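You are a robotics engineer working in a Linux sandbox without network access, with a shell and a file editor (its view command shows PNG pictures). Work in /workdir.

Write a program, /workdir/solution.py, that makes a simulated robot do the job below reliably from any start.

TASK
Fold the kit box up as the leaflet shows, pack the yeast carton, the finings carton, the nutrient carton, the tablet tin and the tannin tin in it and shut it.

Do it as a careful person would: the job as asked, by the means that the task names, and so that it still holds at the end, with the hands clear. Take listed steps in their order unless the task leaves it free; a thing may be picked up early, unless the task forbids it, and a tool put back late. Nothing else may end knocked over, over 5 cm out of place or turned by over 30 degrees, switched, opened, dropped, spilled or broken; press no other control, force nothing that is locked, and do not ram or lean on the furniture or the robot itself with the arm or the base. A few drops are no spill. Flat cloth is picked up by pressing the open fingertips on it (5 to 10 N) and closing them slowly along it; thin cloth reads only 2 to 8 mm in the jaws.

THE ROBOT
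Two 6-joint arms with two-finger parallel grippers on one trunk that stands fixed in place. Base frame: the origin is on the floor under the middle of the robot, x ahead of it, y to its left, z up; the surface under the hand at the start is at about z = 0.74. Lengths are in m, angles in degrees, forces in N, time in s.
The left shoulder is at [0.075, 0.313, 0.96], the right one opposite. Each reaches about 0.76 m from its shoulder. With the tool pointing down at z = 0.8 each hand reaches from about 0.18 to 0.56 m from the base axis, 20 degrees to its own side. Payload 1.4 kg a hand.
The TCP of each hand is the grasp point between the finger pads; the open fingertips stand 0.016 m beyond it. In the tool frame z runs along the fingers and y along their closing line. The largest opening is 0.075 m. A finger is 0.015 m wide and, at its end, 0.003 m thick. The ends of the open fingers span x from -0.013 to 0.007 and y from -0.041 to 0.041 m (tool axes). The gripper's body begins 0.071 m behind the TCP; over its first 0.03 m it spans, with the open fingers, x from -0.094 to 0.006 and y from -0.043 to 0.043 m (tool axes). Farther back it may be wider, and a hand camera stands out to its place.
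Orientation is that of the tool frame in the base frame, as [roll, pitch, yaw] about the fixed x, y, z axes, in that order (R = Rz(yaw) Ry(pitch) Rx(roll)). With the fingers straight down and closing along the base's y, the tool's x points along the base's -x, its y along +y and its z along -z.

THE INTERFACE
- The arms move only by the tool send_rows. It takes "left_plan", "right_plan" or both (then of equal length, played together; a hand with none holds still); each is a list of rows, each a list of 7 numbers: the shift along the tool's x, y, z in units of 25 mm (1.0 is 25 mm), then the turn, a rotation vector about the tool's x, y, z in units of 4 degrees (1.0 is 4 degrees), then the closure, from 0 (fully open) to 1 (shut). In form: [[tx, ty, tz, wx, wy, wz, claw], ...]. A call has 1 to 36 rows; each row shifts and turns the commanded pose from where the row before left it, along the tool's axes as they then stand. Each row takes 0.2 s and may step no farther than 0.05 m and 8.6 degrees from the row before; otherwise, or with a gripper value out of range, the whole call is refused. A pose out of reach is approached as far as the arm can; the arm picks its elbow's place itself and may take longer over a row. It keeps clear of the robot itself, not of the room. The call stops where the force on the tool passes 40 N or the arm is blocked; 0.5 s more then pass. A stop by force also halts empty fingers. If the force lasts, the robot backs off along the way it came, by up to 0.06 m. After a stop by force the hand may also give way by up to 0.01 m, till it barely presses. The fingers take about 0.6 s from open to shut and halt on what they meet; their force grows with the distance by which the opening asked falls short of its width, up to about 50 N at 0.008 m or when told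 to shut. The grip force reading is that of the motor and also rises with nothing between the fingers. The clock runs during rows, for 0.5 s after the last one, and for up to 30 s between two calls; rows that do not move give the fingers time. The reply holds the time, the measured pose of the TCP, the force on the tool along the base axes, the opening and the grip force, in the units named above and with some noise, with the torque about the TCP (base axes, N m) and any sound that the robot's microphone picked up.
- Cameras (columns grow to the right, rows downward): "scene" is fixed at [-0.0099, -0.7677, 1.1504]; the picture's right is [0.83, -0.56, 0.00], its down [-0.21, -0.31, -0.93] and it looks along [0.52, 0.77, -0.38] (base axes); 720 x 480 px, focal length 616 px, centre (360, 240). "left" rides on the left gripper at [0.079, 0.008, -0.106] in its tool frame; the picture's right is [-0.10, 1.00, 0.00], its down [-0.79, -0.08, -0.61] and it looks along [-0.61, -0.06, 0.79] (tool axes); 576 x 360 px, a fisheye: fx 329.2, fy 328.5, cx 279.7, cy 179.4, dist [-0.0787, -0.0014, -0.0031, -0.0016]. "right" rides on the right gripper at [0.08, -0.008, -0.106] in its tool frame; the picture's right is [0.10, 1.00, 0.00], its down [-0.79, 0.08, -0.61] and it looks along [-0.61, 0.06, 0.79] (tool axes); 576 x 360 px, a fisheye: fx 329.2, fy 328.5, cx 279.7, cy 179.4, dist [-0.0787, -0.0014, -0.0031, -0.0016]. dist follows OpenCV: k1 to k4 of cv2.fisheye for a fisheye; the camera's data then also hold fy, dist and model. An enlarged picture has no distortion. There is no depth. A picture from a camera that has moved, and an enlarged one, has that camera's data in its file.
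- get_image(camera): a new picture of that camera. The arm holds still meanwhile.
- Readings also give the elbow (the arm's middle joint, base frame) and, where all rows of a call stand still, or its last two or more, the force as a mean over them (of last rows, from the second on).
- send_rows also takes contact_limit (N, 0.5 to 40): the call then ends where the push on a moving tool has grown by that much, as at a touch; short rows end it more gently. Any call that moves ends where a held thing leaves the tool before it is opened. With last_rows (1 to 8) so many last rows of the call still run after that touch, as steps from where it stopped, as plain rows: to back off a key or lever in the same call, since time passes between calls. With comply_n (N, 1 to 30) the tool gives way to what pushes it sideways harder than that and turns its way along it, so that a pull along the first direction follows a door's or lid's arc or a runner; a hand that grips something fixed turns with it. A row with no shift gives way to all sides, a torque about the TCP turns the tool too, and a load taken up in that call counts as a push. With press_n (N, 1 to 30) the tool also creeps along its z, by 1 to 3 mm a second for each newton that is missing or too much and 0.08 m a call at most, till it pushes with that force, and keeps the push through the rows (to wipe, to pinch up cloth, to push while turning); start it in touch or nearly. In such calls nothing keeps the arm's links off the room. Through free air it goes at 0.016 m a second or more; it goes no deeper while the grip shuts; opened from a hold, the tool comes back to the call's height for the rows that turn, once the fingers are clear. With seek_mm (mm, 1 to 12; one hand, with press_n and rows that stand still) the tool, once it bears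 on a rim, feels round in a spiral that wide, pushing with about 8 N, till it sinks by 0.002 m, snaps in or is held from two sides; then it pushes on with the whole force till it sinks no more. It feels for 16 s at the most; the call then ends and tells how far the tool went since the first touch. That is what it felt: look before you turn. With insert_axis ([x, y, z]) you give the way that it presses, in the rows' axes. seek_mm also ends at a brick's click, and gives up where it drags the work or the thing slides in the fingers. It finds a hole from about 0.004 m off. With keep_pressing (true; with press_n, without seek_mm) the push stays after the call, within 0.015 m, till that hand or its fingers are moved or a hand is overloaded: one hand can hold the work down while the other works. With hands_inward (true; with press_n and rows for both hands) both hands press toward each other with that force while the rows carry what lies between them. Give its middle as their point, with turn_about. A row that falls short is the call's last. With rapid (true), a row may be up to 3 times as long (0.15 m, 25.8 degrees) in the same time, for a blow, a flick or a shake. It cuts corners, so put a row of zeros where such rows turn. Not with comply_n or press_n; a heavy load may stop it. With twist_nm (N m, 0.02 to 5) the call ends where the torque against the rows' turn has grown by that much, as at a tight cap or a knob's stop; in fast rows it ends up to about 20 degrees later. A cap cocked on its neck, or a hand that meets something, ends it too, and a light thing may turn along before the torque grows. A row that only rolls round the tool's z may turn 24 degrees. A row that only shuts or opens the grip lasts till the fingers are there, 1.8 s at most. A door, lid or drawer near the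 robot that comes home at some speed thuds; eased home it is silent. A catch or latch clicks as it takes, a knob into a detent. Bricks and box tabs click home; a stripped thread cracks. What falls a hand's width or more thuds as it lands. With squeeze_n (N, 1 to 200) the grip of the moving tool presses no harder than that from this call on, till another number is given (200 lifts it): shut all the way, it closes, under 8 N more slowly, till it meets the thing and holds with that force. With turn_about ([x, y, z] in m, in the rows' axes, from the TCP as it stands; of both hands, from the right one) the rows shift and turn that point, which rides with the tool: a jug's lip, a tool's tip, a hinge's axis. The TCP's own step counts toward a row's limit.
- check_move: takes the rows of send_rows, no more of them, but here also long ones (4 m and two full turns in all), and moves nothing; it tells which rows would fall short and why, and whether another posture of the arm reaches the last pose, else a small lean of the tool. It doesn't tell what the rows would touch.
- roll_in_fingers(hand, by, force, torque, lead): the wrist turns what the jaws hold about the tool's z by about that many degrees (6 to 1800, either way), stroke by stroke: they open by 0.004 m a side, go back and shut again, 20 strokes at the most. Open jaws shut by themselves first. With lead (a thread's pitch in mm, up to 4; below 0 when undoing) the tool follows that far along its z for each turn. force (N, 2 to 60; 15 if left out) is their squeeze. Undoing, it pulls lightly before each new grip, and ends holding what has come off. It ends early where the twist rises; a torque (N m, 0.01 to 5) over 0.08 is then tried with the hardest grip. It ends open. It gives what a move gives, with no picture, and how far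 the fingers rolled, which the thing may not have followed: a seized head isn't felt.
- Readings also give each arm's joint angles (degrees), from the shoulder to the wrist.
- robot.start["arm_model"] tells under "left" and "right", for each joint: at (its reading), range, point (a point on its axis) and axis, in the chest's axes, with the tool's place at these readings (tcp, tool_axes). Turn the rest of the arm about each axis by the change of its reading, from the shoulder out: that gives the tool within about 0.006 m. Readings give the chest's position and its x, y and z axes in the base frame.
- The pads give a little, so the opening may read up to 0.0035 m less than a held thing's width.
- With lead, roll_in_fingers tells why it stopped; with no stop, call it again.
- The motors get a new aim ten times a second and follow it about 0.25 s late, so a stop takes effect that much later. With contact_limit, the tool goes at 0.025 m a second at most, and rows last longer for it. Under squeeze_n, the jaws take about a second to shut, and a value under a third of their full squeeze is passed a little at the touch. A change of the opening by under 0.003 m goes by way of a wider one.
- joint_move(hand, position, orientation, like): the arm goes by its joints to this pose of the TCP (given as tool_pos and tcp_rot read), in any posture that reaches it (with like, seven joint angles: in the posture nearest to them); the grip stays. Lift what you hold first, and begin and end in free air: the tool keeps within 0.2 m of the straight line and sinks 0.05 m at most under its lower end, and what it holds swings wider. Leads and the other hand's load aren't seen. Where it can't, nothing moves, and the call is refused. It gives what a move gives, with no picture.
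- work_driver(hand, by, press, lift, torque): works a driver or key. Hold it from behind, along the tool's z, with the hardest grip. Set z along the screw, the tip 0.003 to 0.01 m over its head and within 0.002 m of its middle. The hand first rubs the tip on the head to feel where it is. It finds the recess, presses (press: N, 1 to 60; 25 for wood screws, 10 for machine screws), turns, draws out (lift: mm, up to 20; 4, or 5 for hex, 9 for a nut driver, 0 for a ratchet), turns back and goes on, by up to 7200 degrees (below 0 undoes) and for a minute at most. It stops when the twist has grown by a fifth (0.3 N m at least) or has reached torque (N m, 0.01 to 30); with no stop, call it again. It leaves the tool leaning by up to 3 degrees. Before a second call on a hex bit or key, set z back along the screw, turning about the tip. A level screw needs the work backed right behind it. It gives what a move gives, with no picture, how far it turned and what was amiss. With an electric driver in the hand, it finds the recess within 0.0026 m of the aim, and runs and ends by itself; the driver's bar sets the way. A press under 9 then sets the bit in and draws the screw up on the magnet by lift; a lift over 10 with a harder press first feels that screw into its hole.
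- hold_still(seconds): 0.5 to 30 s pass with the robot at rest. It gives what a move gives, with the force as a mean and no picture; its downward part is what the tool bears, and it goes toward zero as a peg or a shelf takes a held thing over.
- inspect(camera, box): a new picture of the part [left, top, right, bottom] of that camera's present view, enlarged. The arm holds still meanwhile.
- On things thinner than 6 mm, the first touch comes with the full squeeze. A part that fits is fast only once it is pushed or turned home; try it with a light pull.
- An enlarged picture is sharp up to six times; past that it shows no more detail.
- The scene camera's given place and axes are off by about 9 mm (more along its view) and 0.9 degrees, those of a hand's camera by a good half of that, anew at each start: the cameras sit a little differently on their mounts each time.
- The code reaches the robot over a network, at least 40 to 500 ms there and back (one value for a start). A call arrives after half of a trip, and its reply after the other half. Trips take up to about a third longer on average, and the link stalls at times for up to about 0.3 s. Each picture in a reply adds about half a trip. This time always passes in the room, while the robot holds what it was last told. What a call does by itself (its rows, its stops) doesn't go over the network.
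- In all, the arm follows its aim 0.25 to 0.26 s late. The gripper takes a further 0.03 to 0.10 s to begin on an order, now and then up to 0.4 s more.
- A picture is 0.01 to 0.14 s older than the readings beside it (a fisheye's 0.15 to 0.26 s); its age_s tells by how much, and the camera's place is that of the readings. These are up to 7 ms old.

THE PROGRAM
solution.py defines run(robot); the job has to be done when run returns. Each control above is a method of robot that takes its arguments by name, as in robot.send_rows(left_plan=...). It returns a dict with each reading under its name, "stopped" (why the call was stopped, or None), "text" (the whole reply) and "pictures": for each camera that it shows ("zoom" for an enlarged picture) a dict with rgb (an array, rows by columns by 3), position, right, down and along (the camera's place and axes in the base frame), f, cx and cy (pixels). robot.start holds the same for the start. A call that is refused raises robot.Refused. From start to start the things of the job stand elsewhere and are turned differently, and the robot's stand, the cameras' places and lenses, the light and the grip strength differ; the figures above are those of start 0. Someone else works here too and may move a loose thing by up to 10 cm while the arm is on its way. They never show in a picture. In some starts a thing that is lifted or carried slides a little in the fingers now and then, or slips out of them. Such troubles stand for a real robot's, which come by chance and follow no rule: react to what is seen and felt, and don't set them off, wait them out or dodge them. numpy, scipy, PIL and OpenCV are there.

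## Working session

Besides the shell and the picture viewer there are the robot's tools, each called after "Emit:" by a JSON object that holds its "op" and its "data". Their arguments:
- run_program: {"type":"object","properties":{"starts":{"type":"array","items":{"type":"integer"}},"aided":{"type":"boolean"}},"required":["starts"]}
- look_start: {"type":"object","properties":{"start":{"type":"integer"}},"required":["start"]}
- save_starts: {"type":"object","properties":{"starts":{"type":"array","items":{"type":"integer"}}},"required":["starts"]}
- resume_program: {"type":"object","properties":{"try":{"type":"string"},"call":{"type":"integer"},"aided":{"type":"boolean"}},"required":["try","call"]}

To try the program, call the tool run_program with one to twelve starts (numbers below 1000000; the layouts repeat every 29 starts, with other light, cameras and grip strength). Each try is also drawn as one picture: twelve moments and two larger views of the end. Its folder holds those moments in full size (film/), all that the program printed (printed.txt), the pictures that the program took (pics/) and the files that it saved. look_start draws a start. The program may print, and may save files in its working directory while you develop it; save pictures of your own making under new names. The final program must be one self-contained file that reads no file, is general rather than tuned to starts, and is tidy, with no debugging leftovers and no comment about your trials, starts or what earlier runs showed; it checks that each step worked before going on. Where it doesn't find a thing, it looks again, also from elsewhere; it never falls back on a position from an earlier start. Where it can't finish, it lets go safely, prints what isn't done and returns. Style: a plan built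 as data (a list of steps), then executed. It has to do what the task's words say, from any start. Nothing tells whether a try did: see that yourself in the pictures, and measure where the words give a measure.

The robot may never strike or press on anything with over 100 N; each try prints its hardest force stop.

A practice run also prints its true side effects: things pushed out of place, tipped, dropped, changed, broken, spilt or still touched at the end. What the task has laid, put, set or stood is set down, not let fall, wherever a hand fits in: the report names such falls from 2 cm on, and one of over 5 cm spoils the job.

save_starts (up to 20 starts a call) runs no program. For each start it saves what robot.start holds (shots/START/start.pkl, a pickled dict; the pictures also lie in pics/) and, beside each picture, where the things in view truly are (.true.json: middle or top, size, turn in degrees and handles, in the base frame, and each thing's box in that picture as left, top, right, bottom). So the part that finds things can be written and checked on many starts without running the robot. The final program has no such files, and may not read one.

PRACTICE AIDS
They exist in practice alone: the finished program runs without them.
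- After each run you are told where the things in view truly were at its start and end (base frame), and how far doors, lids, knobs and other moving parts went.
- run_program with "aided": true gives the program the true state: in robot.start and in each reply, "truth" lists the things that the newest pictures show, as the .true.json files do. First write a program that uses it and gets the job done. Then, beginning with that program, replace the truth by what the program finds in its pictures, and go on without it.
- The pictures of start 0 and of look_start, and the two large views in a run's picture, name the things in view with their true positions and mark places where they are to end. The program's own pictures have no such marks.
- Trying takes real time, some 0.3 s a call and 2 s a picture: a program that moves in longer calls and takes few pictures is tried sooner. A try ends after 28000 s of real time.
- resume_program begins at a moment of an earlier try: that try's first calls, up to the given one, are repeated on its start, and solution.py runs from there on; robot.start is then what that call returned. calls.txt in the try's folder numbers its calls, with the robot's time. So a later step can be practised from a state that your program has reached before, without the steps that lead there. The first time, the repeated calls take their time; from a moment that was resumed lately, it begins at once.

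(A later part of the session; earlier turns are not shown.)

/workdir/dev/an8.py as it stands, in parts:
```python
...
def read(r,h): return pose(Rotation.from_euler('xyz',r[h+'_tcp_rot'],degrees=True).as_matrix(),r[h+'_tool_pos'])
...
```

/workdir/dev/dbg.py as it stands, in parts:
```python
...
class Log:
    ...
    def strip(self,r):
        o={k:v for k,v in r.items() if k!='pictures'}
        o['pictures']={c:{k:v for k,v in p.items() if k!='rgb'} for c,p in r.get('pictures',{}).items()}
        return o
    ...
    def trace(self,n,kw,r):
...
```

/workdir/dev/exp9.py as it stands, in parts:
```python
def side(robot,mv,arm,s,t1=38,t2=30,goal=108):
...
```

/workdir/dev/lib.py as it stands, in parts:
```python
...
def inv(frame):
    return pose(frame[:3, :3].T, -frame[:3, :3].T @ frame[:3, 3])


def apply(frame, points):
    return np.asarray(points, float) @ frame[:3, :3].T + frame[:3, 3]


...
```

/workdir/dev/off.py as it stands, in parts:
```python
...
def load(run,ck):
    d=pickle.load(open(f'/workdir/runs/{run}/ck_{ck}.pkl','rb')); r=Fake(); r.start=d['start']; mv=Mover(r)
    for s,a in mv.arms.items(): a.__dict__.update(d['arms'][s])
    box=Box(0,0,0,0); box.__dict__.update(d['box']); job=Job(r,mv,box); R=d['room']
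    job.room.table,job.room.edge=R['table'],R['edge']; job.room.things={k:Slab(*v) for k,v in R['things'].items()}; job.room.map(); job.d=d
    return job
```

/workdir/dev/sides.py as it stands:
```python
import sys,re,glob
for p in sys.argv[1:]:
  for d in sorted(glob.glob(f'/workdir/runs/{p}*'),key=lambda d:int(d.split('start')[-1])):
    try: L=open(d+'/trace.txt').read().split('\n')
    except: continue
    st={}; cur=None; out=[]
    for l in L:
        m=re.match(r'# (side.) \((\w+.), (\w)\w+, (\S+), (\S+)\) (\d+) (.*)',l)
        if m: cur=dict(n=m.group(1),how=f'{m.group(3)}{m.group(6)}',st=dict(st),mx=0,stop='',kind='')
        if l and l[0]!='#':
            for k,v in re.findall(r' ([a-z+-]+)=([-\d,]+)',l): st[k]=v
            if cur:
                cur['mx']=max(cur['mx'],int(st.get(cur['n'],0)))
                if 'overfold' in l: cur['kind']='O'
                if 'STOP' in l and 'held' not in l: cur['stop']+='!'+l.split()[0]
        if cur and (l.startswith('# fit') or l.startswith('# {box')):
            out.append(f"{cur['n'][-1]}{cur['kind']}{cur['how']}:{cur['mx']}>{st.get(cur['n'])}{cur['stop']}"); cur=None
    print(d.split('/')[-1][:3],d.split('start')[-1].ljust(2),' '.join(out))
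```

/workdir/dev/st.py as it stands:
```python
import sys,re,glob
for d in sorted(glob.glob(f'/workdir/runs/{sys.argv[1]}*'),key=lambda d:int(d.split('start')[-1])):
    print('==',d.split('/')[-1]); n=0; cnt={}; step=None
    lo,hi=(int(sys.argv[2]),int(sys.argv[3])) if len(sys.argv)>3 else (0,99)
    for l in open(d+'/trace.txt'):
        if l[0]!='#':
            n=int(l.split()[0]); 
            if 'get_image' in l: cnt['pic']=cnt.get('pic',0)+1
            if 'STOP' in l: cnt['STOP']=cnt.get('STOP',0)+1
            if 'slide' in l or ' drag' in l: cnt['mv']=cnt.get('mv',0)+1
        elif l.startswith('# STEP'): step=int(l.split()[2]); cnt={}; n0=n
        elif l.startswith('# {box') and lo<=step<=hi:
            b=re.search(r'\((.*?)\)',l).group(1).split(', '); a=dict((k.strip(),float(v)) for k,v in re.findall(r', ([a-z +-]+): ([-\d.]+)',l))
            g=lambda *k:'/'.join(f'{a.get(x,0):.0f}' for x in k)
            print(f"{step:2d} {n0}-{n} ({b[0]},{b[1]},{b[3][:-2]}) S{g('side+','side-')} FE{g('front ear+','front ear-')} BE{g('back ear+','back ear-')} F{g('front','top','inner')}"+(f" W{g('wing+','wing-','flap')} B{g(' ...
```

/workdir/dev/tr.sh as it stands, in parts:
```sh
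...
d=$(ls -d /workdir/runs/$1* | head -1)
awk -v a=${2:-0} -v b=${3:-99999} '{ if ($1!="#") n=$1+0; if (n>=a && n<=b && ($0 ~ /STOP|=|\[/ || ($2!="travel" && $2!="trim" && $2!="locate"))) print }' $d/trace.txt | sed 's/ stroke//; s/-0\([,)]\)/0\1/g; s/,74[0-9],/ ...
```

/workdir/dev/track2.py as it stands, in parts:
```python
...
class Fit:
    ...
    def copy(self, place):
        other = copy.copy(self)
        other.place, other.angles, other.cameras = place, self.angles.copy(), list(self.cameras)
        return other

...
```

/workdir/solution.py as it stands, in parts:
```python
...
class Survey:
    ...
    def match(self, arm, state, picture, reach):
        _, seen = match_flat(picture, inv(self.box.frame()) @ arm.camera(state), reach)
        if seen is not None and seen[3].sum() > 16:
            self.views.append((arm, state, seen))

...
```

```bash
cd /workdir/dev; for s in 8 11 16 17 19 20; do echo == $s; awk '/STEP 6/{f=1} f' ../runs/074_start$s/trace.txt | grep -v "sight\| view\| travel\| trim\| locate\|goal\|# fit" | sed 's/-0\([,)]\)/0\1/g; s/,74[0-9],/,/' | cut -c1-140 | head -24; done
```

```text
== 8
# STEP 6 crease the front walls top 56
# pair 0.04 0.15 0.15
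# hold {kind: (right, 20, 0, 0)} 0.15 [  10. -106.    5.]
343 hold_down R(15,-102,5) m(4,3,0) z(1,-20) F(1,1,25) o0.0 g0
344 hold_down R(13,-103,6) m(3,2,1) z(1,-20) F(1,2,21) o0.0 g0
# push up -0.04 1
346 push_up L(-45,-189,42) m(-1,-2,4) z(0,45) F(-1,-1,0) o30.2 g0
347 push_up L(-44,-173,19) m(0,0,1) z(0,45) F(3,-2,2) o30.2 g1
348 push_up L(-45,-154,29) m(-1,-5,-4) z(-1,45) F(0,-3,-1) o30.0 g2 top=11 inner=34
349 push_up L(-45,-144,38) m(-1,-1,-3) z(0,46) F(-3,-3,-4) o30.4 g3 top=20 inner=43
350 push_up L(-44,-131,44) m(-1,6,-2) z(-1,53) F(-3,-3,-2) o30.5 g2 top=38 inner=50
351 push_up L(-44,-127,46) m(0,3,-4) z(-1,57) F(-2,-4,-1) o30.4 g1 top=45
352 push_up L(-46,-122,47) m(-1,0,-4) z(-1,57) F(4,-8,1) o30.1 g1 top=56
353 push_up L(-46,-115,46) m(-2,-1,-5) z(-1,57) F(2,-6,3) o30.1 g1 top=68
354 push_up L(-45,-107,42) m(-1,-1,-5) z(-1,57) F(2,-7,2) o30.0 g0 top=83 fe-=74
355 crease_to L(-42,-181,115) m(2,1,-2) z(0,47) F(1,0,-1) o29.9 g0 top=42 inner=27
356 let_up R(12,-91,75) m(0,0,0) z(1,-22) F(-1,0,0) o0.0 g0
# err [ 1 -1  0] {top: -4}
# {box: (383, -245, 742, 175.0, 0), front ear+: 73.6, top: 42.0, inner: 27.3, side+: 72.8, front ear-: 73.6, back ear+: 66.4, side-: 77.4, b
# STEP 7 roll the front wall over and lock its tabs
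== 11
# STEP 6 crease the front walls top 56
# pair 0.04 0.15 0.11
# hold {kind: (right, 20, 0, 0)} 0.15 [ -10. -106.    5.]
318 hold_down R(-10,-102,7) m(0,2,2) z(0,-20) F(0,0,23) o0.2 g0
# push up 0.04 -1
320 push_up L(46,-190,36) m(0,-4,-3) z(0,44) F(0,-1,2) o30.1 g0
321 push_up L(47,-175,16) m(1,-3,-3) z(0,44) F(1,-1,1) o30.1 g0
322 push_up L(43,-147,29) m(-2,1,-5) z(-1,45) F(0,-2,-3) o30.0 g1 top=31 inner=10
323 push_up L(44,-142,35) m(-2,-1,-6) z(-1,46) F(-2,-1,-5) o30.5 g2 top=38 inner=13
324 push_up L(44,-139,42) m(-1,-4,-4) z(0,51) F(0,-2,-2) o30.5 g3 front=2 top=45 inner=14
325 push_up L(42,-132,46) m(-1,-3,-5) z(1,57) F(0,-4,-2) o30.5 g2 top=64 front=0
326 push_up L(42,-123,47) m(-1,-2,-4) z(1,57) F(-1,-6,-1) o30.4 g2 top=80
327 push_up L(43,-114,47) m(0,-1,-4) z(1,58) F(-1,-6,0) o30.0 g1 top=96
328 push_up L(43,-108,44) m(0,-3,-4) z(1,58) F(-1,-6,3) o29.8 g1 top=110 fe-=71
329 crease_to L(39,-183,114) m(-4,-2,-3) z(1,47) F(-1,3,-1) o29.8 g0 top=56 inner=6 fe-=55
330 let_up R(-14,-92,76) m(-3,-1,0) z(-1,-22) F(0,-1,-1) o0.2 g0
# err [ 1  1 -1] 
# {box: (415, -251, 742, -162.0, 0), top: 56.0, inner: 5.6, front ear+: 72.7, side+: 64.0, front ear-: 54.8, side-: 77.6, back: -0.3, back e
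# STEP 7 roll the front wall over and lock its tabs
== 16
# STEP 6 crease the front walls top 56
# pair 0.04 0.15 0.14
# hold {kind: (right, 20, 0, 0)} 0.15 [ -10. -106.    5.]
323 hold_down R(-9,-103,5) m(4,1,0) z(0,-20) F(0,1,24) o0.0 g0
324 hold_down R(-8,-103,5) m(4,1,0) z(0,-20) F(2,2,21) o0.0 g0
# push up 0.04 -1
326 push_up L(40,-184,37) m(-2,1,-2) z(0,45) F(0,-2,2) o30.0 g0
327 push_up L(41,-170,20) m(-2,1,2) z(0,45) F(0,-1,1) o30.0 g0
328 push_up L(40,-149,32) m(-3,-1,-2) z(0,45) F(0,-2,-3) o30.4 g1 top=10 inner=34
329 push_up L(40,-142,40) m(-2,0,-1) z(-1,46) F(-2,-4,-3) o30.3 g2 top=16 inner=44
330 push_up L(42,-138,46) m(-1,-2,0) z(0,51) F(-1,-4,0) o30.4 g2 front=5 top=18 inner=48
331 push_up L(42,-132,48) m(-1,-3,-2) z(0,56) F(-1,-5,0) o30.6 g2 top=22 inner=60
332 push_up L(41,-126,47) m(-2,-5,-4) z(0,57) F(0,-8,0) o30.6 g2 front=2 top=23 inner=74
333 push_up L(41,-118,43) m(-2,-6,-7) z(0,56) F(-1,-7,1) o30.5 g2 inner=91 front=0
334 push_up L(41,-111,39) m(-2,-6,-9) z(0,56) F(0,-6,4) o30.0 g0 inner=108
335 crease_to L(43,-177,124) m(0,4,7) z(0,49) F(1,1,0) o30.0 g0 top=10 inner=56
336 let_up R(-7,-90,70) m(2,0,-3) z(1,-21) F(0,0,-2) o0.0 g0
# err [ 1 -1  0] {top: -5}
# {box: (414, -214, 742, -166.0, 0), front ear+: 67.2, side+: 57.1, back ear+: 65.8, top: 10.3, inner: 55.7, wing+: 0.3, back ear-: 75.6, fl
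# STEP 7 roll the front wall over and lock its tabs
== 17
# STEP 6 crease the front walls top 56
# top (top, right, 0.036, 1) 42 [0.13]
516 stroke R(33,-160,9) m(-2,0,1) z(-1,3) F(4,1,0) o71.1 g0
519 stroke R(33,-161,3) m(-2,-1,2) z(-1,3) F(0,3,15) o70.7 g0
520 stroke R(32,-161,4) m(-3,1,1) z(-1,2) F(0,5,25) o70.6 g0
521 squeeze R(31,-157,4) m(-3,-4,0) z(-1,3) F(-1,-5,17) o58.6 g16 box=455,-217,-177,0
522 stroke R(31,-157,4) m(-3,-5,0) z(-1,2) F(-2,-4,17) o57.3 g15
523 stroke R(31,-158,4) m(-3,-5,0) z(-1,2) F(0,-4,17) o56.7 g15
524 stroke R(32,-151,20) m(-3,2,-6) z(0,-41) F(-1,-2,11) o47.4 g0 box=456,-220,-177,0
525 stroke R(33,-157,10) m(-2,-1,-2) z(-1,-16) F(1,1,6) o48.0 g0
526 stroke R(36,-170,52) m(1,-2,-1) z(0,0) F(3,2,0) o70.9 g0 box=456,-226,-177,0
# err [ 0 -1  0] 
# top (top, right, 0.036, 1) 42 [0.12]
533 stroke R(37,-158,8) m(1,1,0) z(0,3) F(3,2,1) o71.1 g0
535 stroke R(33,-160,3) m(-3,-1,2) z(-1,3) F(-2,2,15) o70.8 g0
536 stroke R(33,-160,4) m(-3,1,1) z(-1,2) F(0,3,25) o70.4 g0
537 squeeze R(32,-156,4) m(-3,-3,0) z(-1,2) F(-2,-5,17) o59.5 g16 box=456,-224,-177,0
538 stroke R(32,-156,4) m(-3,-4,0) z(-1,2) F(-1,-4,17) o58.1 g15
539 stroke R(32,-157,4) m(-3,-4,0) z(-1,2) F(0,-4,17) o56.7 g15
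540 stroke R(33,-153,21) m(-2,1,-5) z(0,-41) F(0,-2,12) o48.3 g2 box=456,-229,-177,0 inner=48 top=12
541 stroke R(33,-160,10) m(-2,-2,-3) z(0,-16) F(2,1,6) o48.5 g3 inner=30 top=3
542 stroke R(34,-170,54) m(-1,-2,1) z(0,0) F(2,1,0) o72.2 g0 box=456,-231,-177,0 inner=22 top=0
# err [ 0 -1  0] 
# pair 0.04 0.15 0.15
== 19
# STEP 6 crease the front walls top 56
# pair 0.03 0.15 0.02
# hold {kind: (right, 20, 0, 0)} 0.15 [ -10. -106.    5.]
344 hold_down R(-11,-106,5) m(0,0,0) z(0,-21) F(0,0,23) o0.0 g5
# push up 0.04 -1
346 push_up L(42,-189,40) m(-2,-1,1) z(0,45) F(0,-1,2) o30.0 g0
347 push_up L(42,-175,19) m(-2,-1,0) z(0,45) F(-1,-2,2) o30.0 g0
348 push_up L(42,-151,34) m(-2,-1,1) z(-1,45) F(0,-3,-4) o29.9 g1 top=10 inner=34
349 push_up L(42,-145,40) m(-2,-3,-1) z(-1,46) F(-1,-2,-3) o30.6 g2 top=15 inner=41
350 push_up L(43,-137,47) m(-1,0,1) z(0,52) F(-2,-3,-2) o30.6 g2 top=29 inner=44
351 push_up L(44,-130,51) m(0,0,1) z(0,57) F(0,-3,-1) o30.6 g2 top=39 inner=47
352 push_up L(43,-121,53) m(0,1,1) z(0,58) F(0,-6,1) o30.2 g1 top=52
353 push_up L(43,-113,52) m(0,0,1) z(0,58) F(0,-7,2) o30.1 g0 top=64
354 push_up L(44,-104,49) m(0,1,1) z(0,58) F(0,-5,3) o30.2 g0 top=78 fe+=69
355 crease_to L(43,-181,124) m(0,1,7) z(-1,48) F(0,2,-1) o30.2 g0 top=39 inner=26 fe+=65
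356 let_up R(-15,-94,77) m(-4,-1,3) z(-1,-22) F(0,-1,-2) o0.0 g5
# err [1 0 0] 
# {box: (417, -257, 742, -162.0, 0), top: 38.7, inner: 25.7, front ear-: 68.9, front ear+: 65.3, side-: 68.4, side+: 71.0, back ear-: 73.7, 
# STEP 7 roll the front wall over and lock its tabs
== 20
# STEP 6 crease the front walls top 56
# arrange [0.03] [0.15] [  0. -60.   0.] 0.00
310 take_wall L(109,0,21) m(3,0,-1) z(-15,30) F(-1,-1,1) o30.0 g0
312 squeeze L(102,2,23) m(-3,3,1) z(-16,31) F(0,0,1) o2.7 g14 box=384,-65,-169,0 side+=69
313 slide L(104,6,24) m(0,-1,-2) z(-14,31) F(0,-3,0) o2.2 g24 box=380,-115,-168,0
314 leave_wal L(104,10,23) m(0,2,1) z(-14,31) F(0,-1,1) o30.3 g0
315 leave_wal L(116,-12,66) m(-1,5,3) z(-14,31) F(-1,3,-1) o30.3 g0
# err [ 1  2 -1] {side-: 5}
# pair 0.04 0.10 0.09
# hold {kind: (right, 26, 0, 0)} 0.15 [  10. -106.    5.]
325 hold_down R(14,-108,4) m(6,-2,-1) z(1,-26) F(1,3,26) o0.0 g44 box=380,-113,-168,0
326 hold_down R(10,-109,7) m(2,-3,2) z(0,-27) F(2,4,21) o0.0 g44
# push up -0.04 1
328 push_up L(-45,-190,35) m(2,-1,-3) z(1,45) F(-1,-2,1) o29.9 g0
329 push_up L(-47,-176,19) m(1,-1,1) z(1,45) F(1,-4,3) o29.9 g0
330 push_up L(-49,-155,25) m(-2,3,3) z(0,46) F(0,0,-3) o30.1 g1 top=2 inner=21
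331 push_up L(-49,-147,37) m(-2,3,4) z(0,46) F(0,-3,-2) o30.2 g1 top=7 inner=32
332 push_up L(-49,-141,44) m(-2,3,4) z(0,47) F(-2,-3,-1) o30.4 g2 top=11 inner=40
333 push_up L(-49,-140,46) m(-2,-2,0) z(0,52) F(0,-6,0) o30.4 g2 inner=42
334 push_up L(-49,-135,47) m(-2,-4,-3) z(0,57) F(0,-6,1) o30.4 g2 top=13 inner=50
335 push_up L(-47,-121,51) m(-1,1,0) z(1,58) F(2,-7,2) o30.2 g1 inner=80
336 push_up L(-47,-114,50) m(0,1,0) z(1,58) F(1,-6,2) o30.1 g0 inner=98
337 push_up L(-47,-106,46) m(-1,1,-1) z(0,58) F(1,-5,4) o30.0 g0 top=11 inner=117
338 crease_to L(-53,-178,122) m(-5,5,6) z(-1,48) F(1,0,-1) o30.0 g0 top=2 inner=60
```

```bash
cd /workdir/dev; python3 st.py 073 5 7 | cut -c1-150; python3 st.py 072 5 7 | cut -c1-150; python3 st.py 071 5 7 | cut -c1-150; python3 st.py 070 5 7 | cut -c1-150; ls ../runs | tail -60 | tr '\n' ' '
```

```text
== 073_start0
 5 356-427 (377,-206,-1) S83/77 FE70/68 BE66/75 F0/14/1 pic10
 6 427-538 (314,-187,8) S82/86 FE70/69 BE66/75 F0/14/1 mv3 pic12 STOP5
== 073_start1
 5 435-506 (392,-162,178) S77/76 FE66/71 BE66/72 F0/6/10 pic10 STOP1
 6 506-571 (372,-179,167) S69/76 FE30/71 BE66/72 F0/14/36 pic6
== 073_start3
 5 392-475 (380,-336,9) S83/82 FE66/71 BE62/67 F0/14/1 pic12
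 6 475-543 (300,-252,-9) S81/67 FE66/71 BE62/67 F0/58/1 mv2 pic8 STOP2
 7 543-753 (356,-293,-9) S89/89 FE90/90 BE61/66 F89/84/95 mv3 pic24 STOP1
== 073_start6
== 073_start7
 5 442-521 (438,-289,-172) S50/72 FE66/66 BE67/81 F0/7/10 pic10 STOP1
 6 521-578 (438,-306,-160) S26/66 FE66/69 BE67/80 F0/53/10 STOP1 pic6 mv1
 7 578-741 (425,-147,-143) S27/89 FE111/90 BE67/80 F90/80/99 pic10 mv2 STOP4
== 073_start9
 5 386-497 (399,-262,-179) S77/75 FE70/70 BE61/79 F0/1/16 pic14 STOP1
 6 497-518 (401,-262,-179) S77/67 FE70/56 BE61/79 F0/39/20 pic2
 7 518-884 (425,-307,175) S77/67 FE69/58 BE61/78 F0/6/11 pic48
== 073_start10
 5 508-649 (326,-364,3) S82/82 FE74/70 BE73/66 F0/14/1 pic20 STOP1 mv1
 6 649-754 (292,-198,16) S81/68 FE74/55 BE73/67 F1/17/1 mv2 pic10 STOP1
== 073_start13
 5 451-550 (431,-284,-172) S77/74 FE64/72 BE62/78 F0/14/4 pic12 STOP1
 6 550-612 (441,-284,-171) S77/67 FE64/57 BE62/78 F0/58/4 pic6
 7 612-704 (401,-179,-161) S89/89 FE90/90 BE62/78 F90/81/98 pic8 mv1 STOP1
== 072_start0
== 072_start6
 5 210-226 (370,-207,-177) S80/78 FE75/67 BE-1/-1 F0/0/0 pic2
 6 226-241 (370,-207,-177) S80/74 FE75/67 BE-1/77 F0/0/0 pic2
 7 241-256 (370,-207,-177) S76/74 FE75/67 BE70/77 F0/0/0 pic2
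== 072_start7
== 071_start12
== 070_start12
035_start12 036_start12 037_start12 038_start12 039_start12 040_start12 041_start12 042_start12 043_start12 044_start12 045_start12 046_start12 047_start12 048_start12 049_start12 050_start12 051_start12 052_start12 053_start12 054_start12 055_start12 056_start12 057_start12 058_start12 059_start12 060_start12 061_start12 062_start12 063_start12 064_start12 065_start12 066_start12 067_start12 068_start12 069_start12 070_start12 071_start12 072_start0 072_start6 072_start7 073_start0 073_start1 073_start10 073_start13 073_start3 073_start6 073_start7 073_start9 074_start11 074_start14 074_start15 074_start16 074_start17 074_start18 074_start19 074_start2 074_start20 074_start4 074_start5 074_start8 Traceback (most recent call last):
  File "/workdir/dev/st.py", line 12, in <module>
    elif l.startswith('# {box') and lo<=step<=hi:
                                    ^^^^^^^^^^^^
TypeError: '<=' not supported between instances of 'int' and 'NoneType'
Traceback (most recent call last):
  File "/workdir/dev/st.py", line 12, in <module>
    elif l.startswith('# {box') and lo<=step<=hi:
                                    ^^^^^^^^^^^^
TypeError: '<=' not supported between instances of 'int' and 'NoneType'
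```

```bash
cd /workdir/dev; grep -m3 "^# side" ../runs/073_start0/trace.txt; sed -i "s/m=re.match(r'# (side.) .*/m=re.match(r'# (side.) \\\\((\\\\w+.), (\\\\w)\\\\w+, (\\\\S+), (\\\\S+)\\\\) (\\\\d+) (.*)',l) or re.match(r'# (side.) ()(\\\\w)\\\\w+()() (\\\\S*)',l)/" sides.py; python3 sides.py 073
```

```text
# side+ (right, 0.0, -1) 49 [0.15]
# side+ (right, 0.0, -1) 49 [0.15]
# side+ (right, 0.0, 1) 42 [0.1]
073 0  
073 1  
073 3  
073 6  
073 7  
073 9  
073 10 
073 13 
```

```bash
cd /workdir/dev; python3 - <<'E'
import re
s=open('sides.py').read()
s=re.sub(r"m=re.match\(r'# \(side.*",lambda m:r"m=re.match(r'# (side.) \((\w+., )?(\w)\w+, (\S+), (\S+)\) (\d+) (.*)',l)",s)
open('sides.py','w').write(s)
E
python3 sides.py 073
```

```text
073 0  -Or42:144>85
073 1  -Or42:116>81!344
073 3  +Or42:141>84
073 6  +Or42:146>85
073 7  -Or42:139>83!333
073 9  +Or42:144>84
073 10 -Or42:145>84
073 13 +Or42:143>84
```

```bash
cd /workdir/dev; python3 - <<'E'
import pickle,glob,re
from collections import Counter
it=pickle.load(open('../runs/074_start14/log.pkl','rb'))
for k in (437,438,535):
    print(k,it[k][2]['text'][:700]); print([[round(x,2) for x in r] for r in it[k][1]['left_plan']]); print()
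for d in sorted(glob.glob('../runs/074*')):
    it=pickle.load(open(d+'/log.pkl','rb')); tr={l.split()[0]:l for l in open(d+'/trace.txt') if l[0]!='#'}
    for k,i in enumerate(it):
        s=i[2].get('stopped')
        if s and 'left the tool' not in s and not ('start14' in d and k>540) and not ('start5' in d and k>200): print(d[-8:],tr[str(k)][:170].strip())
E
```

```text
437 clock: 994.9
left_tool_pos: [0.4373, -0.0942, 0.7884]
left_tcp_rot: [-132.0, 0.5, -165.8]
left_ft_force: [-0.8, 2.2, -3.1]
left_torque: [-0.05, -0.1, -0.02]
left_opening: 0.0302
left_finger_force: 1.6
left_joint angles: [34.2, 52.7, 0.0, 91.4, -3.9, 60.7, 59.0]
left_elbow: [0.2506, 0.1695, 1.1186]
right_tool_pos: [0.3942, -0.1536, 0.7544]
right_tcp_rot: [178.7, -19.3, 103.0]
right_ft_force: [-0.2, -0.3, 24.2]
right_torque: [-0.08, 0.05, 0.07]
right_opening: 0.0
right_finger_force: 19.2
right_joint angles: [8.3, 40.4, 0.0, 112.4, 27.5, 70.7, 85.5]
right_elbow: [0.2488, -0.2694, 1.1625]
left joints allow a turn about the tool's z of: [180.0, -50.0]
chest position: [-0.0002, 0.0, 0.9601]
chest 
[[0.26, -0.26, 0.45, -0.36, 0.3, -0.26, 0.6], [-0.18, -0.94, -0.41, 0.57, -0.24, 0.32, 0.6], [-0.13, -0.81, -0.33, 0.46, -0.17, 0.26, 0.6], [-0.02, -0.33, -0.06, 0.18, -0.01, 0.07, 0.6], [-0.01, -0.33, -0.04, 0.18, -0.01, 0.08, 0.6], [-0.01, -0.33, -0.03, 0.18, -0.01, 0.08, 0.6], [0.0, 0.0, 0.0, 0.0, 0.0, 0.0, 0.6]]

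438 clock: 997.0
left_tool_pos: [0.4372, -0.0943, 0.7877]
left_tcp_rot: [-132.5, -0.1, -165.4]
left_ft_force: [-0.6, 1.3, -1.2]
left_torque: [-0.03, -0.01, -0.01]
left_opening: 0.0302
left_finger_force: 1.7
left_joint angles: [34.2, 52.8, 0.0, 91.0, -3.2, 60.9, 59.4]
left_elbow: [0.2529, 0.1686, 1.1189]
right_tool_pos: [0.3956, -0.1513, 0.7584]
right_tcp_rot: [178.2, -20.1, 103.2]
right_ft_force: [-1.5, -1.6, 5.4]
right_torque: [-0.06, -0.04, -0.01]
right_opening: 0.0
right_finger_force: 19.8
right_joint angles: [8.3, 40.0, 0.0, 112.3, 27.7, 69.8, 85.4]
right_elbow: [0.2507, -0.2726, 1.1603]
left joints allow a turn about the tool's z of: [180.0, -50.0]
chest position: [-0.0001, -0.0001, 0.9601]
[[-0.02, -0.45, -0.04, 0.33, -0.02, 0.14, 0.6], [-0.02, -0.48, -0.03, 0.39, -0.02, 0.17, 0.6], [-0.01, -0.4, -0.01, 0.33, -0.01, 0.15, 0.6], [0.17, 0.01, -0.11, 0.8, 0.32, 0.15, 0.6], [0.0, 0.0, 0.0, 0.0, 0.0, 0.0, 0.6]]

535 clock: 1248.9
left_tool_pos: [0.3621, -0.1952, 0.8071]
left_tcp_rot: [130.1, -0.1, 0.0]
left_ft_force: [0.3, 0.7, -1.6]
left_torque: [-0.11, -0.08, -0.03]
left_opening: 0.0659
left_finger_force: 0.7
left_joint angles: [54.9, 47.2, 0.0, 99.8, -11.2, 64.0, -114.4]
left_elbow: [0.1827, 0.1267, 1.1395]
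right_tool_pos: [0.3812, -0.2624, 0.7559]
right_tcp_rot: [159.3, 1.1, 174.0]
right_ft_force: [-0.5, -2.9, 8.1]
right_torque: [-0.02, -0.06, 0.0]
right_opening: 0.0
right_finger_force: 44.7
right_joint angles: [-4.0, 37.6, 0.0, 112.7, 27.9, 69.3, 2.0]
right_elbow: [0.2392, -0.3104, 1.1689]
left joints allow a turn about the tool's z of: [0.0, -230.0]
chest position: [-0.0001, -0.0001, 0.9601]
chest
[[-0.0, 0.28, -0.01, -0.14, -0.0, 0.09, 0.12], [0.02, 0.61, -0.04, -0.49, 0.03, 0.31, 0.12], [0.04, 1.1, -0.07, -1.27, -0.02, 0.66, 0.12], [-0.13, -0.59, -0.14, -0.07, -0.31, -0.31, 0.12], [0.0, 0.0, 0.0, 0.0, 0.0, 0.0, 0.12]]

_start11 163 squeeze L(-108,-789,188) m(7,1,7) z(-1,0) F(0,0,-0) o75.1 g0 R(-95,-4,16) m(-7,-0,2) z(-52,-0) F(-3,-0,9) o16.3 g1 side-=128 STOP row 6 (right hand): the arm was bloc
_start11 164 squeeze R(-94,-2,15) m(-5,-1,6) z(-51,0) F(-3,1,6) o4.4 g1 box=437,-285,741,-160,0 fe-=-4 side-=136 be-=-4 STOP row 9 (right hand): the arm was blocked
_start11 234 turn_ear L(-16,-174,9) m(28,16,5) z(2,36) F(3,3,12) o0.0 g33 R(-23,-73,19) m(-6,-10,4) z(-6,-21) F(1,-6,1) o34.3 g0 STOP row 8 (left hand): the arm was blocked
_start14 438 push_up L(-47,-152,28) m(-2,-9,-12) z(-0,44) F(0,-1,-1) o30.2 g2 STOP row 5 (left hand): the arm was blocked
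_start14 535 push_up L(24,-82,47) m(-0,-0,-6) z(0,46) F(-0,-1,-2) o65.9 g1 front=43 STOP row 5 (left hand): the arm was blocked
_start14 540 move L(30,-86,35) m(20,3,-18) z(8,47) F(-1,-0,-1) o41.3 g1 R(7,-27,4) m(4,3,2) z(-3,-21) F(1,2,4) o0.0 g45 front=38 STOP row 5 (left hand): the arm was blocked;
_start16 278 take_wall R(83,-0,60) m(-31,-2,37) z(-23,0) F(2,-1,6) o29.6 g0 box=430,-210,741,-166,0 side+=92 STOP row 4 (right hand): the force on the to
_start17 254 squeeze L(24,-814,187) m(8,-2,7) z(0,-1) F(-0,-0,0) o75.0 g0 R(-109,2,28) m(-13,3,11) z(-55,1) F(-1,0,11) o24.9 g3 box=428,-303,741,-171,0 side-=101 STOP row 6 (right
_start17 312 turn_ear R(-83,-127,15) m(-40,-34,0) z(-9,-21) F(1,0,0) o34.2 g0 box=477,-311,742,-133,0 fe-=25 side-=83 STOP row 13 (left hand): the force on the to
_start17 342 turn_ear L(-20,-178,10) m(19,23,5) z(-5,36) F(2,2,11) o0.1 g31 R(-89,-128,74) m(-5,-8,-2) z(-3,-22) F(1,-0,-0) o33.6 g0 fe-=23 STOP row 5 (left hand): the arm was blo
_start17 371 turn_ear L(-14,-175,11) m(15,15,6) z(-2,36) F(2,2,14) o0.1 g30 R(-9,-59,9) m(-4,4,-6) z(-5,-18) F(2,-3,1) o34.0 g0 fe-=43 side-=81 STOP row 10 (left hand): the arm wa
4_start4 179 squeeze L(137,-651,175) m(1,2,-5) z(1,2) F(0,0,-0) o75.0 g0 R(-104,-23,20) m(-13,-0,7) z(-54,-1) F(-3,-1,10) o20.1 g0 box=430,-158,741,179,0 side-=121 STOP row 7 (rig
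4_start4 180 squeeze R(-99,-21,12) m(-8,0,4) z(-51,-0) F(-4,0,8) o8.7 g1 box=426,-159,741,180,0 fe-=-2 be-=-2 side-=135 STOP row 9 (right hand): the arm was blocked
4_start4 181 squeeze R(-99,-22,13) m(-11,0,9) z(-52,-1) F(-1,-0,13) o2.3 g30 box=424,-159,742,180,0 fe-=-9 be-=-10 side-=140 STOP row 9 (right hand): the arm was blocked
4_start4 183 stroke R(-93,-16,-5) m(13,-2,-63) z(5,-1) F(-4,-0,3) o26.4 g0 side-=81 STOP row 2 (right hand): the force on the to
4_start4 256 turn_ear L(-78,-227,6) m(18,14,2) z(-2,35) F(-1,-2,3) o0.0 g45 R(-78,-115,13) m(-2,14,-2) z(-5,-18) F(-0,-0,0) o34.2 g0 box=468,-314,741,-143,0 STOP row 4 (left hand)
4_start4 345 turn_ear L(-69,-226,6) m(22,16,1) z(-2,35) F(0,-2,3) o0.0 g44 R(-77,-116,13) m(-4,14,-2) z(-6,-18) F(-0,-0,-1) o33.3 g0 box=447,-327,742,-151,0 STOP row 4 (left hand)
4_start8 100 squeeze R(-88,3,18) m(-7,2,8) z(-53,-2) F(-2,-1,9) o9.9 g1 box=344,-161,741,173,0 fe-=-3 side-=135 be-=-3 STOP row 7 (right hand): the arm was blocked
4_start8 101 squeeze R(-89,4,19) m(-10,3,11) z(-53,-2) F(-3,0,12) o2.4 g30 fe-=-12 side-=141 be-=-12 STOP row 9 (right hand): the arm was blocked
4_start8 164 stroke R(124,23,14) m(7,-0,-11) z(17,-0) F(-0,-1,4) o46.8 g4 side+=24 STOP row 8 (right hand): the force on the to
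```

```bash
cd /workdir/dev; cat > e12.py <<'E'
import pickle,glob,re,numpy as np
from scipy.spatial.transform import Rotation as R
rows=[]
for d in sorted(glob.glob('../runs/07[34]*')):
    it=pickle.load(open(d+'/log.pkl','rb')); last=dict(it[0][2]); cmd={}
    for s in('left','right'): cmd[s]=(np.array(last[s+'_tool_pos']),R.from_euler('xyz',last[s+'_tcp_rot'],degrees=True))
    for k,(n,kw,r,note) in enumerate(it[1:],1):
        if 'left_tool_pos' not in r: continue
        st=r.get('stopped') or ''
        for s in ('left','right'):
            plan=kw.get(s+'_plan')
            if plan:
                p,q=cmd[s]; p0=p.copy(); q0=q; path=0
                m=re.search(r'row (\d+)',st); cut=int(m.group(1)) if m else len(plan)
                for row in plan[:cut]: p=p+q.apply(np.array(row[:3])*.025); q=q*R.from_rotvec(np.array(row[3:6])*4,degrees=True); path+=np.linalg.norm(row[:3])*25
                cmd[s]=(p,q); a0=np.array(last[s+'_tool_pos']); a1=np.array(r[s+'_tool_pos'])
                ang=lambda a,b:np.degrees((a.inv()*b).magnitude()); m0=R.from_euler('xyz',last[s+'_tcp_rot'],degrees=True); m1=R.from_euler('xyz',r[s+'_tcp_rot'],degrees=True)
                blocked='blocked' in st and f'({s}' in st
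                if blocked or not st: rows.append((blocked,d[-11:],k,s,cut,len(plan),np.linalg.norm(p-p0)*1000,np.linalg.norm(a1-a0)*1000,np.linalg.norm(p0-a0)*1000,np.linalg.norm(p-a1)*1000,ang(q0,q),ang(m0,m1),ang(q,m1),np.linalg.norm(plan[cut-1][:3])*25,len([x for x in kw if '_plan' in x])))
        if 'now the measured' in st or n=='joint_move' or 'left the tool' in st:
            for s in('left','right'):
                if n!='joint_move' or kw['hand']==s: cmd[s]=(np.array(r[s+'_tool_pos']),R.from_euler('xyz',r[s+'_tcp_rot'],degrees=True))
        last.update(r)
pickle.dump(rows,open('/tmp/rows.pkl','wb'))
f=lambda r:print(r[1],r[2],r[3][0],f'row {r[4]}/{r[5]} cmd {r[6]:.0f} moved {r[7]:.1f} lag {r[8]:.0f}>{r[9]:.0f} turn {r[10]:.0f} turned {r[11]:.1f} alag {r[12]:.0f} n{r[14]}')
B=[r for r in rows if r[0]]; print(len(B))
for r in B[:45]: f(r)
print('not blocked, little motion')
N=[r for r in rows if not r[0] and r[6]>20 and r[7]<3]; print(len(N))
for r in sorted(N,key=lambda r:r[7]/r[6])[:25]: f(r)
E
python3 e12.py
```

```text
64
/073_start0 112 r row 7/7 cmd 20 moved 2.0 lag 92>113 turn 5 turned 1.1 alag 23 n1
/073_start0 113 r row 10/10 cmd 114 moved 5.6 lag 0>119 turn 31 turned 7.0 alag 24 n1
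/073_start0 114 r row 11/11 cmd 119 moved 15.2 lag 0>131 turn 36 turned 9.9 alag 27 n1
/073_start0 152 r row 8/8 cmd 17 moved 5.2 lag 85>95 turn 12 turned 7.4 alag 19 n1
/073_start0 444 l row 9/9 cmd 131 moved 23.3 lag 20>128 turn 18 turned 0.8 alag 18 n1
/073_start0 445 l row 6/6 cmd 145 moved 1.6 lag 0>144 turn 21 turned 1.7 alag 22 n1
/073_start0 481 l row 7/9 cmd 127 moved 8.9 lag 7>130 turn 17 turned 2.0 alag 18 n1
/073_start0 482 l row 5/5 cmd 130 moved 2.6 lag 0>128 turn 20 turned 3.4 alag 21 n1
/073_start0 520 l row 6/6 cmd 140 moved 2.8 lag 0>139 turn 20 turned 0.7 alag 21 n1
/073_start1 344 r row 8/8 cmd 15 moved 7.7 lag 93>109 turn 13 turned 7.6 alag 21 n1
073_start10 372 l row 9/9 cmd 120 moved 12.1 lag 8>112 turn 17 turned 0.2 alag 15 n1
073_start10 373 l row 5/5 cmd 102 moved 0.9 lag 0>102 turn 17 turned 0.4 alag 17 n1
073_start10 425 l row 9/9 cmd 124 moved 13.1 lag 8>110 turn 17 turned 0.0 alag 15 n1
073_start10 426 l row 5/5 cmd 108 moved 1.2 lag 0>108 turn 17 turned 1.3 alag 17 n1
073_start10 452 l row 9/9 cmd 114 moved 14.3 lag 16>115 turn 16 turned 0.5 alag 16 n1
073_start10 453 l row 5/5 cmd 110 moved 1.0 lag 0>109 turn 17 turned 0.3 alag 17 n1
073_start10 735 l row 5/6 cmd 136 moved 16.3 lag 0>120 turn 20 turned 2.2 alag 18 n1
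073_start13 177 r row 5/5 cmd 94 moved 1.2 lag 0>95 turn 18 turned 0.3 alag 18 n2
073_start13 178 r row 9/9 cmd 112 moved 5.0 lag 0>108 turn 21 turned 0.3 alag 21 n1
073_start13 179 r row 9/9 cmd 92 moved 5.6 lag 0>87 turn 18 turned 1.1 alag 17 n1
073_start13 191 r row 7/7 cmd 14 moved 4.8 lag 104>111 turn 7 turned 3.1 alag 22 n1
073_start13 192 r row 10/10 cmd 116 moved 9.5 lag 0>122 turn 30 turned 5.9 alag 24 n1
073_start13 193 r row 11/11 cmd 121 moved 7.5 lag 0>123 turn 35 turned 11.9 alag 23 n1
073_start13 219 r row 7/7 cmd 15 moved 5.9 lag 104>114 turn 7 turned 2.7 alag 22 n1
073_start13 220 r row 10/10 cmd 117 moved 11.1 lag 0>125 turn 30 turned 5.7 alag 25 n1
/073_start3 320 l row 9/9 cmd 123 moved 18.1 lag 13>116 turn 17 turned 0.6 alag 16 n1
/073_start3 321 l row 5/5 cmd 102 moved 2.6 lag 0>102 turn 17 turned 0.2 alag 17 n1
/073_start3 337 l row 3/3 cmd 0 moved 5.2 lag 109>115 turn 0 turned 0.7 alag 15 n1
/073_start3 491 l row 9/9 cmd 128 moved 6.5 lag 15>138 turn 17 turned 2.6 alag 17 n1
/073_start3 492 l row 6/6 cmd 157 moved 2.4 lag 0>157 turn 21 turned 0.4 alag 21 n1
/073_start6 136 r row 8/8 cmd 16 moved 8.2 lag 95>113 turn 11 turned 6.2 alag 22 n1
/073_start6 137 r row 10/10 cmd 118 moved 10.3 lag 0>126 turn 31 turned 5.7 alag 26 n1
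/073_start6 175 r row 8/8 cmd 16 moved 3.1 lag 85>96 turn 12 turned 7.6 alag 19 n1
/073_start7 250 r row 7/7 cmd 28 moved 10.6 lag 103>138 turn 3 turned 3.5 alag 26 n1
/073_start7 252 r row 9/9 cmd 108 moved 10.4 lag 0>98 turn 21 turned 2.3 alag 19 n2
/073_start7 253 r row 10/10 cmd 131 moved 3.3 lag 0>128 turn 21 turned 1.5 alag 22 n1
/073_start7 280 r row 8/8 cmd 9 moved 19.4 lag 111>131 turn 9 turned 4.7 alag 26 n1
/073_start7 281 r row 11/11 cmd 130 moved 8.9 lag 0>132 turn 36 turned 11.6 alag 24 n1
/073_start7 292 r row 8/8 cmd 16 moved 9.2 lag 104>117 turn 9 turned 4.4 alag 23 n1
/073_start7 293 r row 10/10 cmd 119 moved 11.1 lag 0>127 turn 30 turned 5.7 alag 25 n1
/073_start7 319 r row 8/8 cmd 18 moved 7.9 lag 89>109 turn 11 turned 4.7 alag 22 n1
/073_start7 333 r row 8/8 cmd 18 moved 6.2 lag 93>109 turn 10 turned 3.8 alag 22 n1
/073_start7 529 l row 5/5 cmd 37 moved 7.5 lag 48>77 turn 5 turned 0.7 alag 11 n1
/073_start7 618 l row 5/5 cmd 46 moved 11.6 lag 41>76 turn 6 turned 0.1 alag 11 n1
/073_start7 619 l row 6/6 cmd 79 moved 12.5 lag 0>67 turn 17 turned 4.5 alag 13 n1
not blocked, little motion
184
/074_start5 290 l row 29/29 cmd 765 moved 0.2 lag 153>833 turn 52 turned 0.1 alag 50 n1
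/074_start5 359 l row 4/4 cmd 80 moved 0.1 lag 86>163 turn 2 turned 0.0 alag 4 n1
/074_start5 316 l row 6/6 cmd 116 moved 0.2 lag 831>793 turn 3 turned 0.0 alag 48 n1
/074_start5 289 l row 4/4 cmd 74 moved 0.2 lag 83>153 turn 2 turned 0.0 alag 3 n1
/074_start5 308 r row 13/13 cmd 143 moved 0.4 lag 0>143 turn 5 turned 0.2 alag 5 n1
/074_start5 352 r row 8/8 cmd 89 moved 0.4 lag 0>88 turn 24 turned 0.1 alag 24 n1
073_start10 670 l row 6/6 cmd 163 moved 0.7 lag 0>162 turn 16 turned 0.1 alag 16 n1
073_start10 698 l row 7/7 cmd 201 moved 1.0 lag 0>200 turn 19 turned 0.1 alag 19 n1
/074_start5 315 l row 9/9 cmd 182 moved 1.2 lag 935>831 turn 17 turned 0.2 alag 49 n1
073_start10 696 l row 11/11 cmd 201 moved 1.6 lag 0>200 turn 18 turned 0.3 alag 19 n1
/074_start5 281 r row 13/13 cmd 146 moved 1.5 lag 0>145 turn 4 turned 0.6 alag 4 n1
/074_start5 358 l row 8/8 cmd 174 moved 2.0 lag 104>86 turn 18 turned 0.1 alag 2 n1
073_start13 693 r row 5/5 cmd 47 moved 0.5 lag 0>47 turn 1 turned 0.1 alag 1 n1
/074_start8 131 r row 12/12 cmd 84 moved 1.0 lag 28>63 turn 30 turned 0.3 alag 34 n1
074_start11 140 r row 2/2 cmd 24 moved 0.3 lag 10>14 turn 4 turned 0.2 alag 2 n1
/074_start5 310 r row 14/14 cmd 189 moved 2.8 lag 0>186 turn 33 turned 0.9 alag 33 n1
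073_start10 694 l row 8/8 cmd 76 moved 1.8 lag 11>88 turn 1 turned 0.4 alag 2 n1
074_start20 118 r row 7/7 cmd 23 moved 0.6 lag 53>40 turn 3 turned 1.3 alag 3 n1
/073_start9 574 r row 7/7 cmd 26 moved 0.7 lag 53>39 turn 2 turned 1.8 alag 8 n1
074_start17 520 r row 2/2 cmd 26 moved 0.7 lag 50>75 turn 2 turned 0.2 alag 5 n1
/074_start5 356 r row 15/15 cmd 53 moved 1.6 lag 0>54 turn 8 turned 0.5 alag 8 n1
/074_start5 95 r row 2/2 cmd 34 moved 1.0 lag 61>94 turn 4 turned 0.1 alag 11 n1
/074_start8 301 r row 2/2 cmd 22 moved 0.8 lag 41>62 turn 2 turned 0.1 alag 5 n1
073_start13 1288 l row 2/2 cmd 33 moved 1.1 lag 43>74 turn 2 turned 1.8 alag 5 n1
/073_start9 543 r row 7/7 cmd 30 moved 1.2 lag 51>41 turn 2 turned 2.7 alag 9 n1
```

```bash
cd /workdir/dev; python3 - <<'E'
import pickle,numpy as np
rows=pickle.load(open('/tmp/rows.pkl','rb'))
f=lambda r:print(r[1],r[2],r[3][0],f'row {r[4]}/{r[5]} cmd {r[6]:.0f} moved {r[7]:.1f} lag {r[8]:.0f}>{r[9]:.0f} turn {r[10]:.0f} turned {r[11]:.1f} alag {r[12]:.0f} n{r[14]}')
for r in [r for r in rows if r[0]][45:]: f(r)
N=np.array([r[9] for r in rows if not r[0] and 'start5' not in r[1]]); print(np.histogram(N,[0,40,60,70,80,90,100,110,120,130,150,300]))
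print('not blocked, big lag')
N=[r for r in rows if not r[0] and r[9]>85 and 'start5' not in r[1] and '074' in r[1]]
for r in N[::max(1,len(N)//22)]: f(r)
E
```

```text
074_start11 163 r row 6/6 cmd 106 moved 7.1 lag 0>99 turn 20 turned 1.7 alag 18 n2
074_start11 164 r row 9/9 cmd 86 moved 7.0 lag 0>81 turn 17 turned 1.5 alag 15 n1
074_start11 234 l row 8/8 cmd 126 moved 0.6 lag 0>126 turn 22 turned 0.3 alag 22 n2
074_start14 438 l row 5/5 cmd 33 moved 0.7 lag 44>77 turn 8 turned 0.9 alag 14 n1
074_start14 535 l row 5/5 cmd 35 moved 2.4 lag 37>69 turn 9 turned 1.2 alag 11 n1
074_start14 540 l row 5/5 cmd 70 moved 4.1 lag 0>67 turn 9 turned 0.5 alag 9 n2
074_start14 541 l row 8/8 cmd 58 moved 2.1 lag 0>58 turn 7 turned 1.0 alag 8 n1
074_start14 570 l row 6/6 cmd 66 moved 11.7 lag 23>84 turn 6 turned 9.9 alag 12 n1
074_start14 603 l row 6/6 cmd 54 moved 8.0 lag 21>73 turn 7 turned 10.0 alag 10 n1
074_start17 254 r row 6/6 cmd 115 moved 1.6 lag 0>116 turn 21 turned 0.2 alag 22 n2
074_start17 342 l row 5/5 cmd 122 moved 0.5 lag 0>121 turn 21 turned 0.1 alag 21 n2
074_start17 371 l row 10/10 cmd 122 moved 0.3 lag 0>122 turn 22 turned 0.1 alag 22 n2
/074_start4 179 r row 7/7 cmd 120 moved 5.4 lag 0>114 turn 24 turned 1.5 alag 22 n2
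/074_start4 180 r row 9/9 cmd 106 moved 9.6 lag 0>97 turn 22 turned 3.2 alag 19 n1
/074_start4 181 r row 9/9 cmd 116 moved 2.7 lag 0>113 turn 20 turned 0.8 alag 20 n1
/074_start4 256 l row 4/4 cmd 119 moved 0.4 lag 0>119 turn 21 turned 0.1 alag 21 n2
/074_start4 345 l row 4/4 cmd 120 moved 0.4 lag 0>119 turn 21 turned 0.1 alag 21 n2
/074_start8 100 r row 7/7 cmd 6 moved 10.2 lag 97>95 turn 0 turned 1.2 alag 19 n1
/074_start8 101 r row 9/9 cmd 112 moved 2.3 lag 0>110 turn 22 turned 0.2 alag 22 n1
(array([7101,  672,  192,  125,  106,   70,  143,   39,   15,    1,    9]), array([  0,  40,  60,  70,  80,  90, 100, 110, 120, 130, 150, 300]))
not blocked, big lag
074_start11 127 r row 2/2 cmd 38 moved 2.3 lag 68>105 turn 5 turned 0.4 alag 13 n1
074_start11 161 r row 7/7 cmd 1 moved 5.5 lag 99>104 turn 3 turned 4.0 alag 19 n1
074_start11 275 l row 9/9 cmd 108 moved 10.3 lag 10>106 turn 16 turned 0.7 alag 15 n1
074_start14 93 r row 12/12 cmd 47 moved 32.2 lag 86>98 turn 45 turned 50.7 alag 19 n1
074_start14 158 r row 7/7 cmd 3 moved 6.0 lag 91>86 turn 3 turned 1.9 alag 16 n1
074_start14 265 l row 9/9 cmd 111 moved 7.1 lag 13>119 turn 18 turned 1.0 alag 19 n1
074_start16 189 l row 8/8 cmd 113 moved 19.3 lag 10>105 turn 19 turned 1.5 alag 18 n1
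074_start17 166 r row 2/2 cmd 36 moved 2.0 lag 70>104 turn 5 turned 0.3 alag 14 n1
074_start17 204 r row 12/12 cmd 61 moved 23.3 lag 69>100 turn 42 turned 50.1 alag 18 n1
074_start17 280 l row 9/9 cmd 111 moved 19.9 lag 14>105 turn 16 turned 1.5 alag 15 n1
074_start17 409 l row 9/9 cmd 116 moved 18.0 lag 12>108 turn 16 turned 1.2 alag 15 n1
074_start17 549 r row 9/9 cmd 99 moved 17.2 lag 11>93 turn 16 turned 1.3 alag 16 n1
074_start18 257 l row 10/10 cmd 123 moved 21.1 lag 4>105 turn 21 turned 1.6 alag 18 n1
074_start19 66 r row 12/12 cmd 49 moved 32.5 lag 84>101 turn 45 turned 51.5 alag 19 n1
074_start19 189 l row 9/9 cmd 119 moved 20.9 lag 9>104 turn 19 turned 1.7 alag 16 n1
074_start19 252 l row 3/3 cmd 2 moved 0.6 lag 112>113 turn 0 turned 0.1 alag 17 n1
074_start20 249 l row 9/9 cmd 110 moved 16.0 lag 11>104 turn 18 turned 1.4 alag 17 n1
/074_start4 123 r row 2/2 cmd 41 moved 4.6 lag 73>109 turn 5 turned 0.4 alag 13 n1
/074_start4 161 r row 12/12 cmd 57 moved 39.4 lag 75>107 turn 42 turned 50.0 alag 19 n1
/074_start4 226 l row 10/10 cmd 117 moved 7.4 lag 0>110 turn 20 turned 1.3 alag 19 n2
/074_start4 315 l row 9/9 cmd 116 moved 8.5 lag 0>108 turn 19 turned 1.2 alag 18 n2
/074_start8 97 r row 12/12 cmd 53 moved 24.8 lag 69>99 turn 44 turned 51.9 alag 20 n1
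/074_start8 268 l row 9/9 cmd 110 moved 18.7 lag 18>108 turn 15 turned 1.3 alag 15 n1
```

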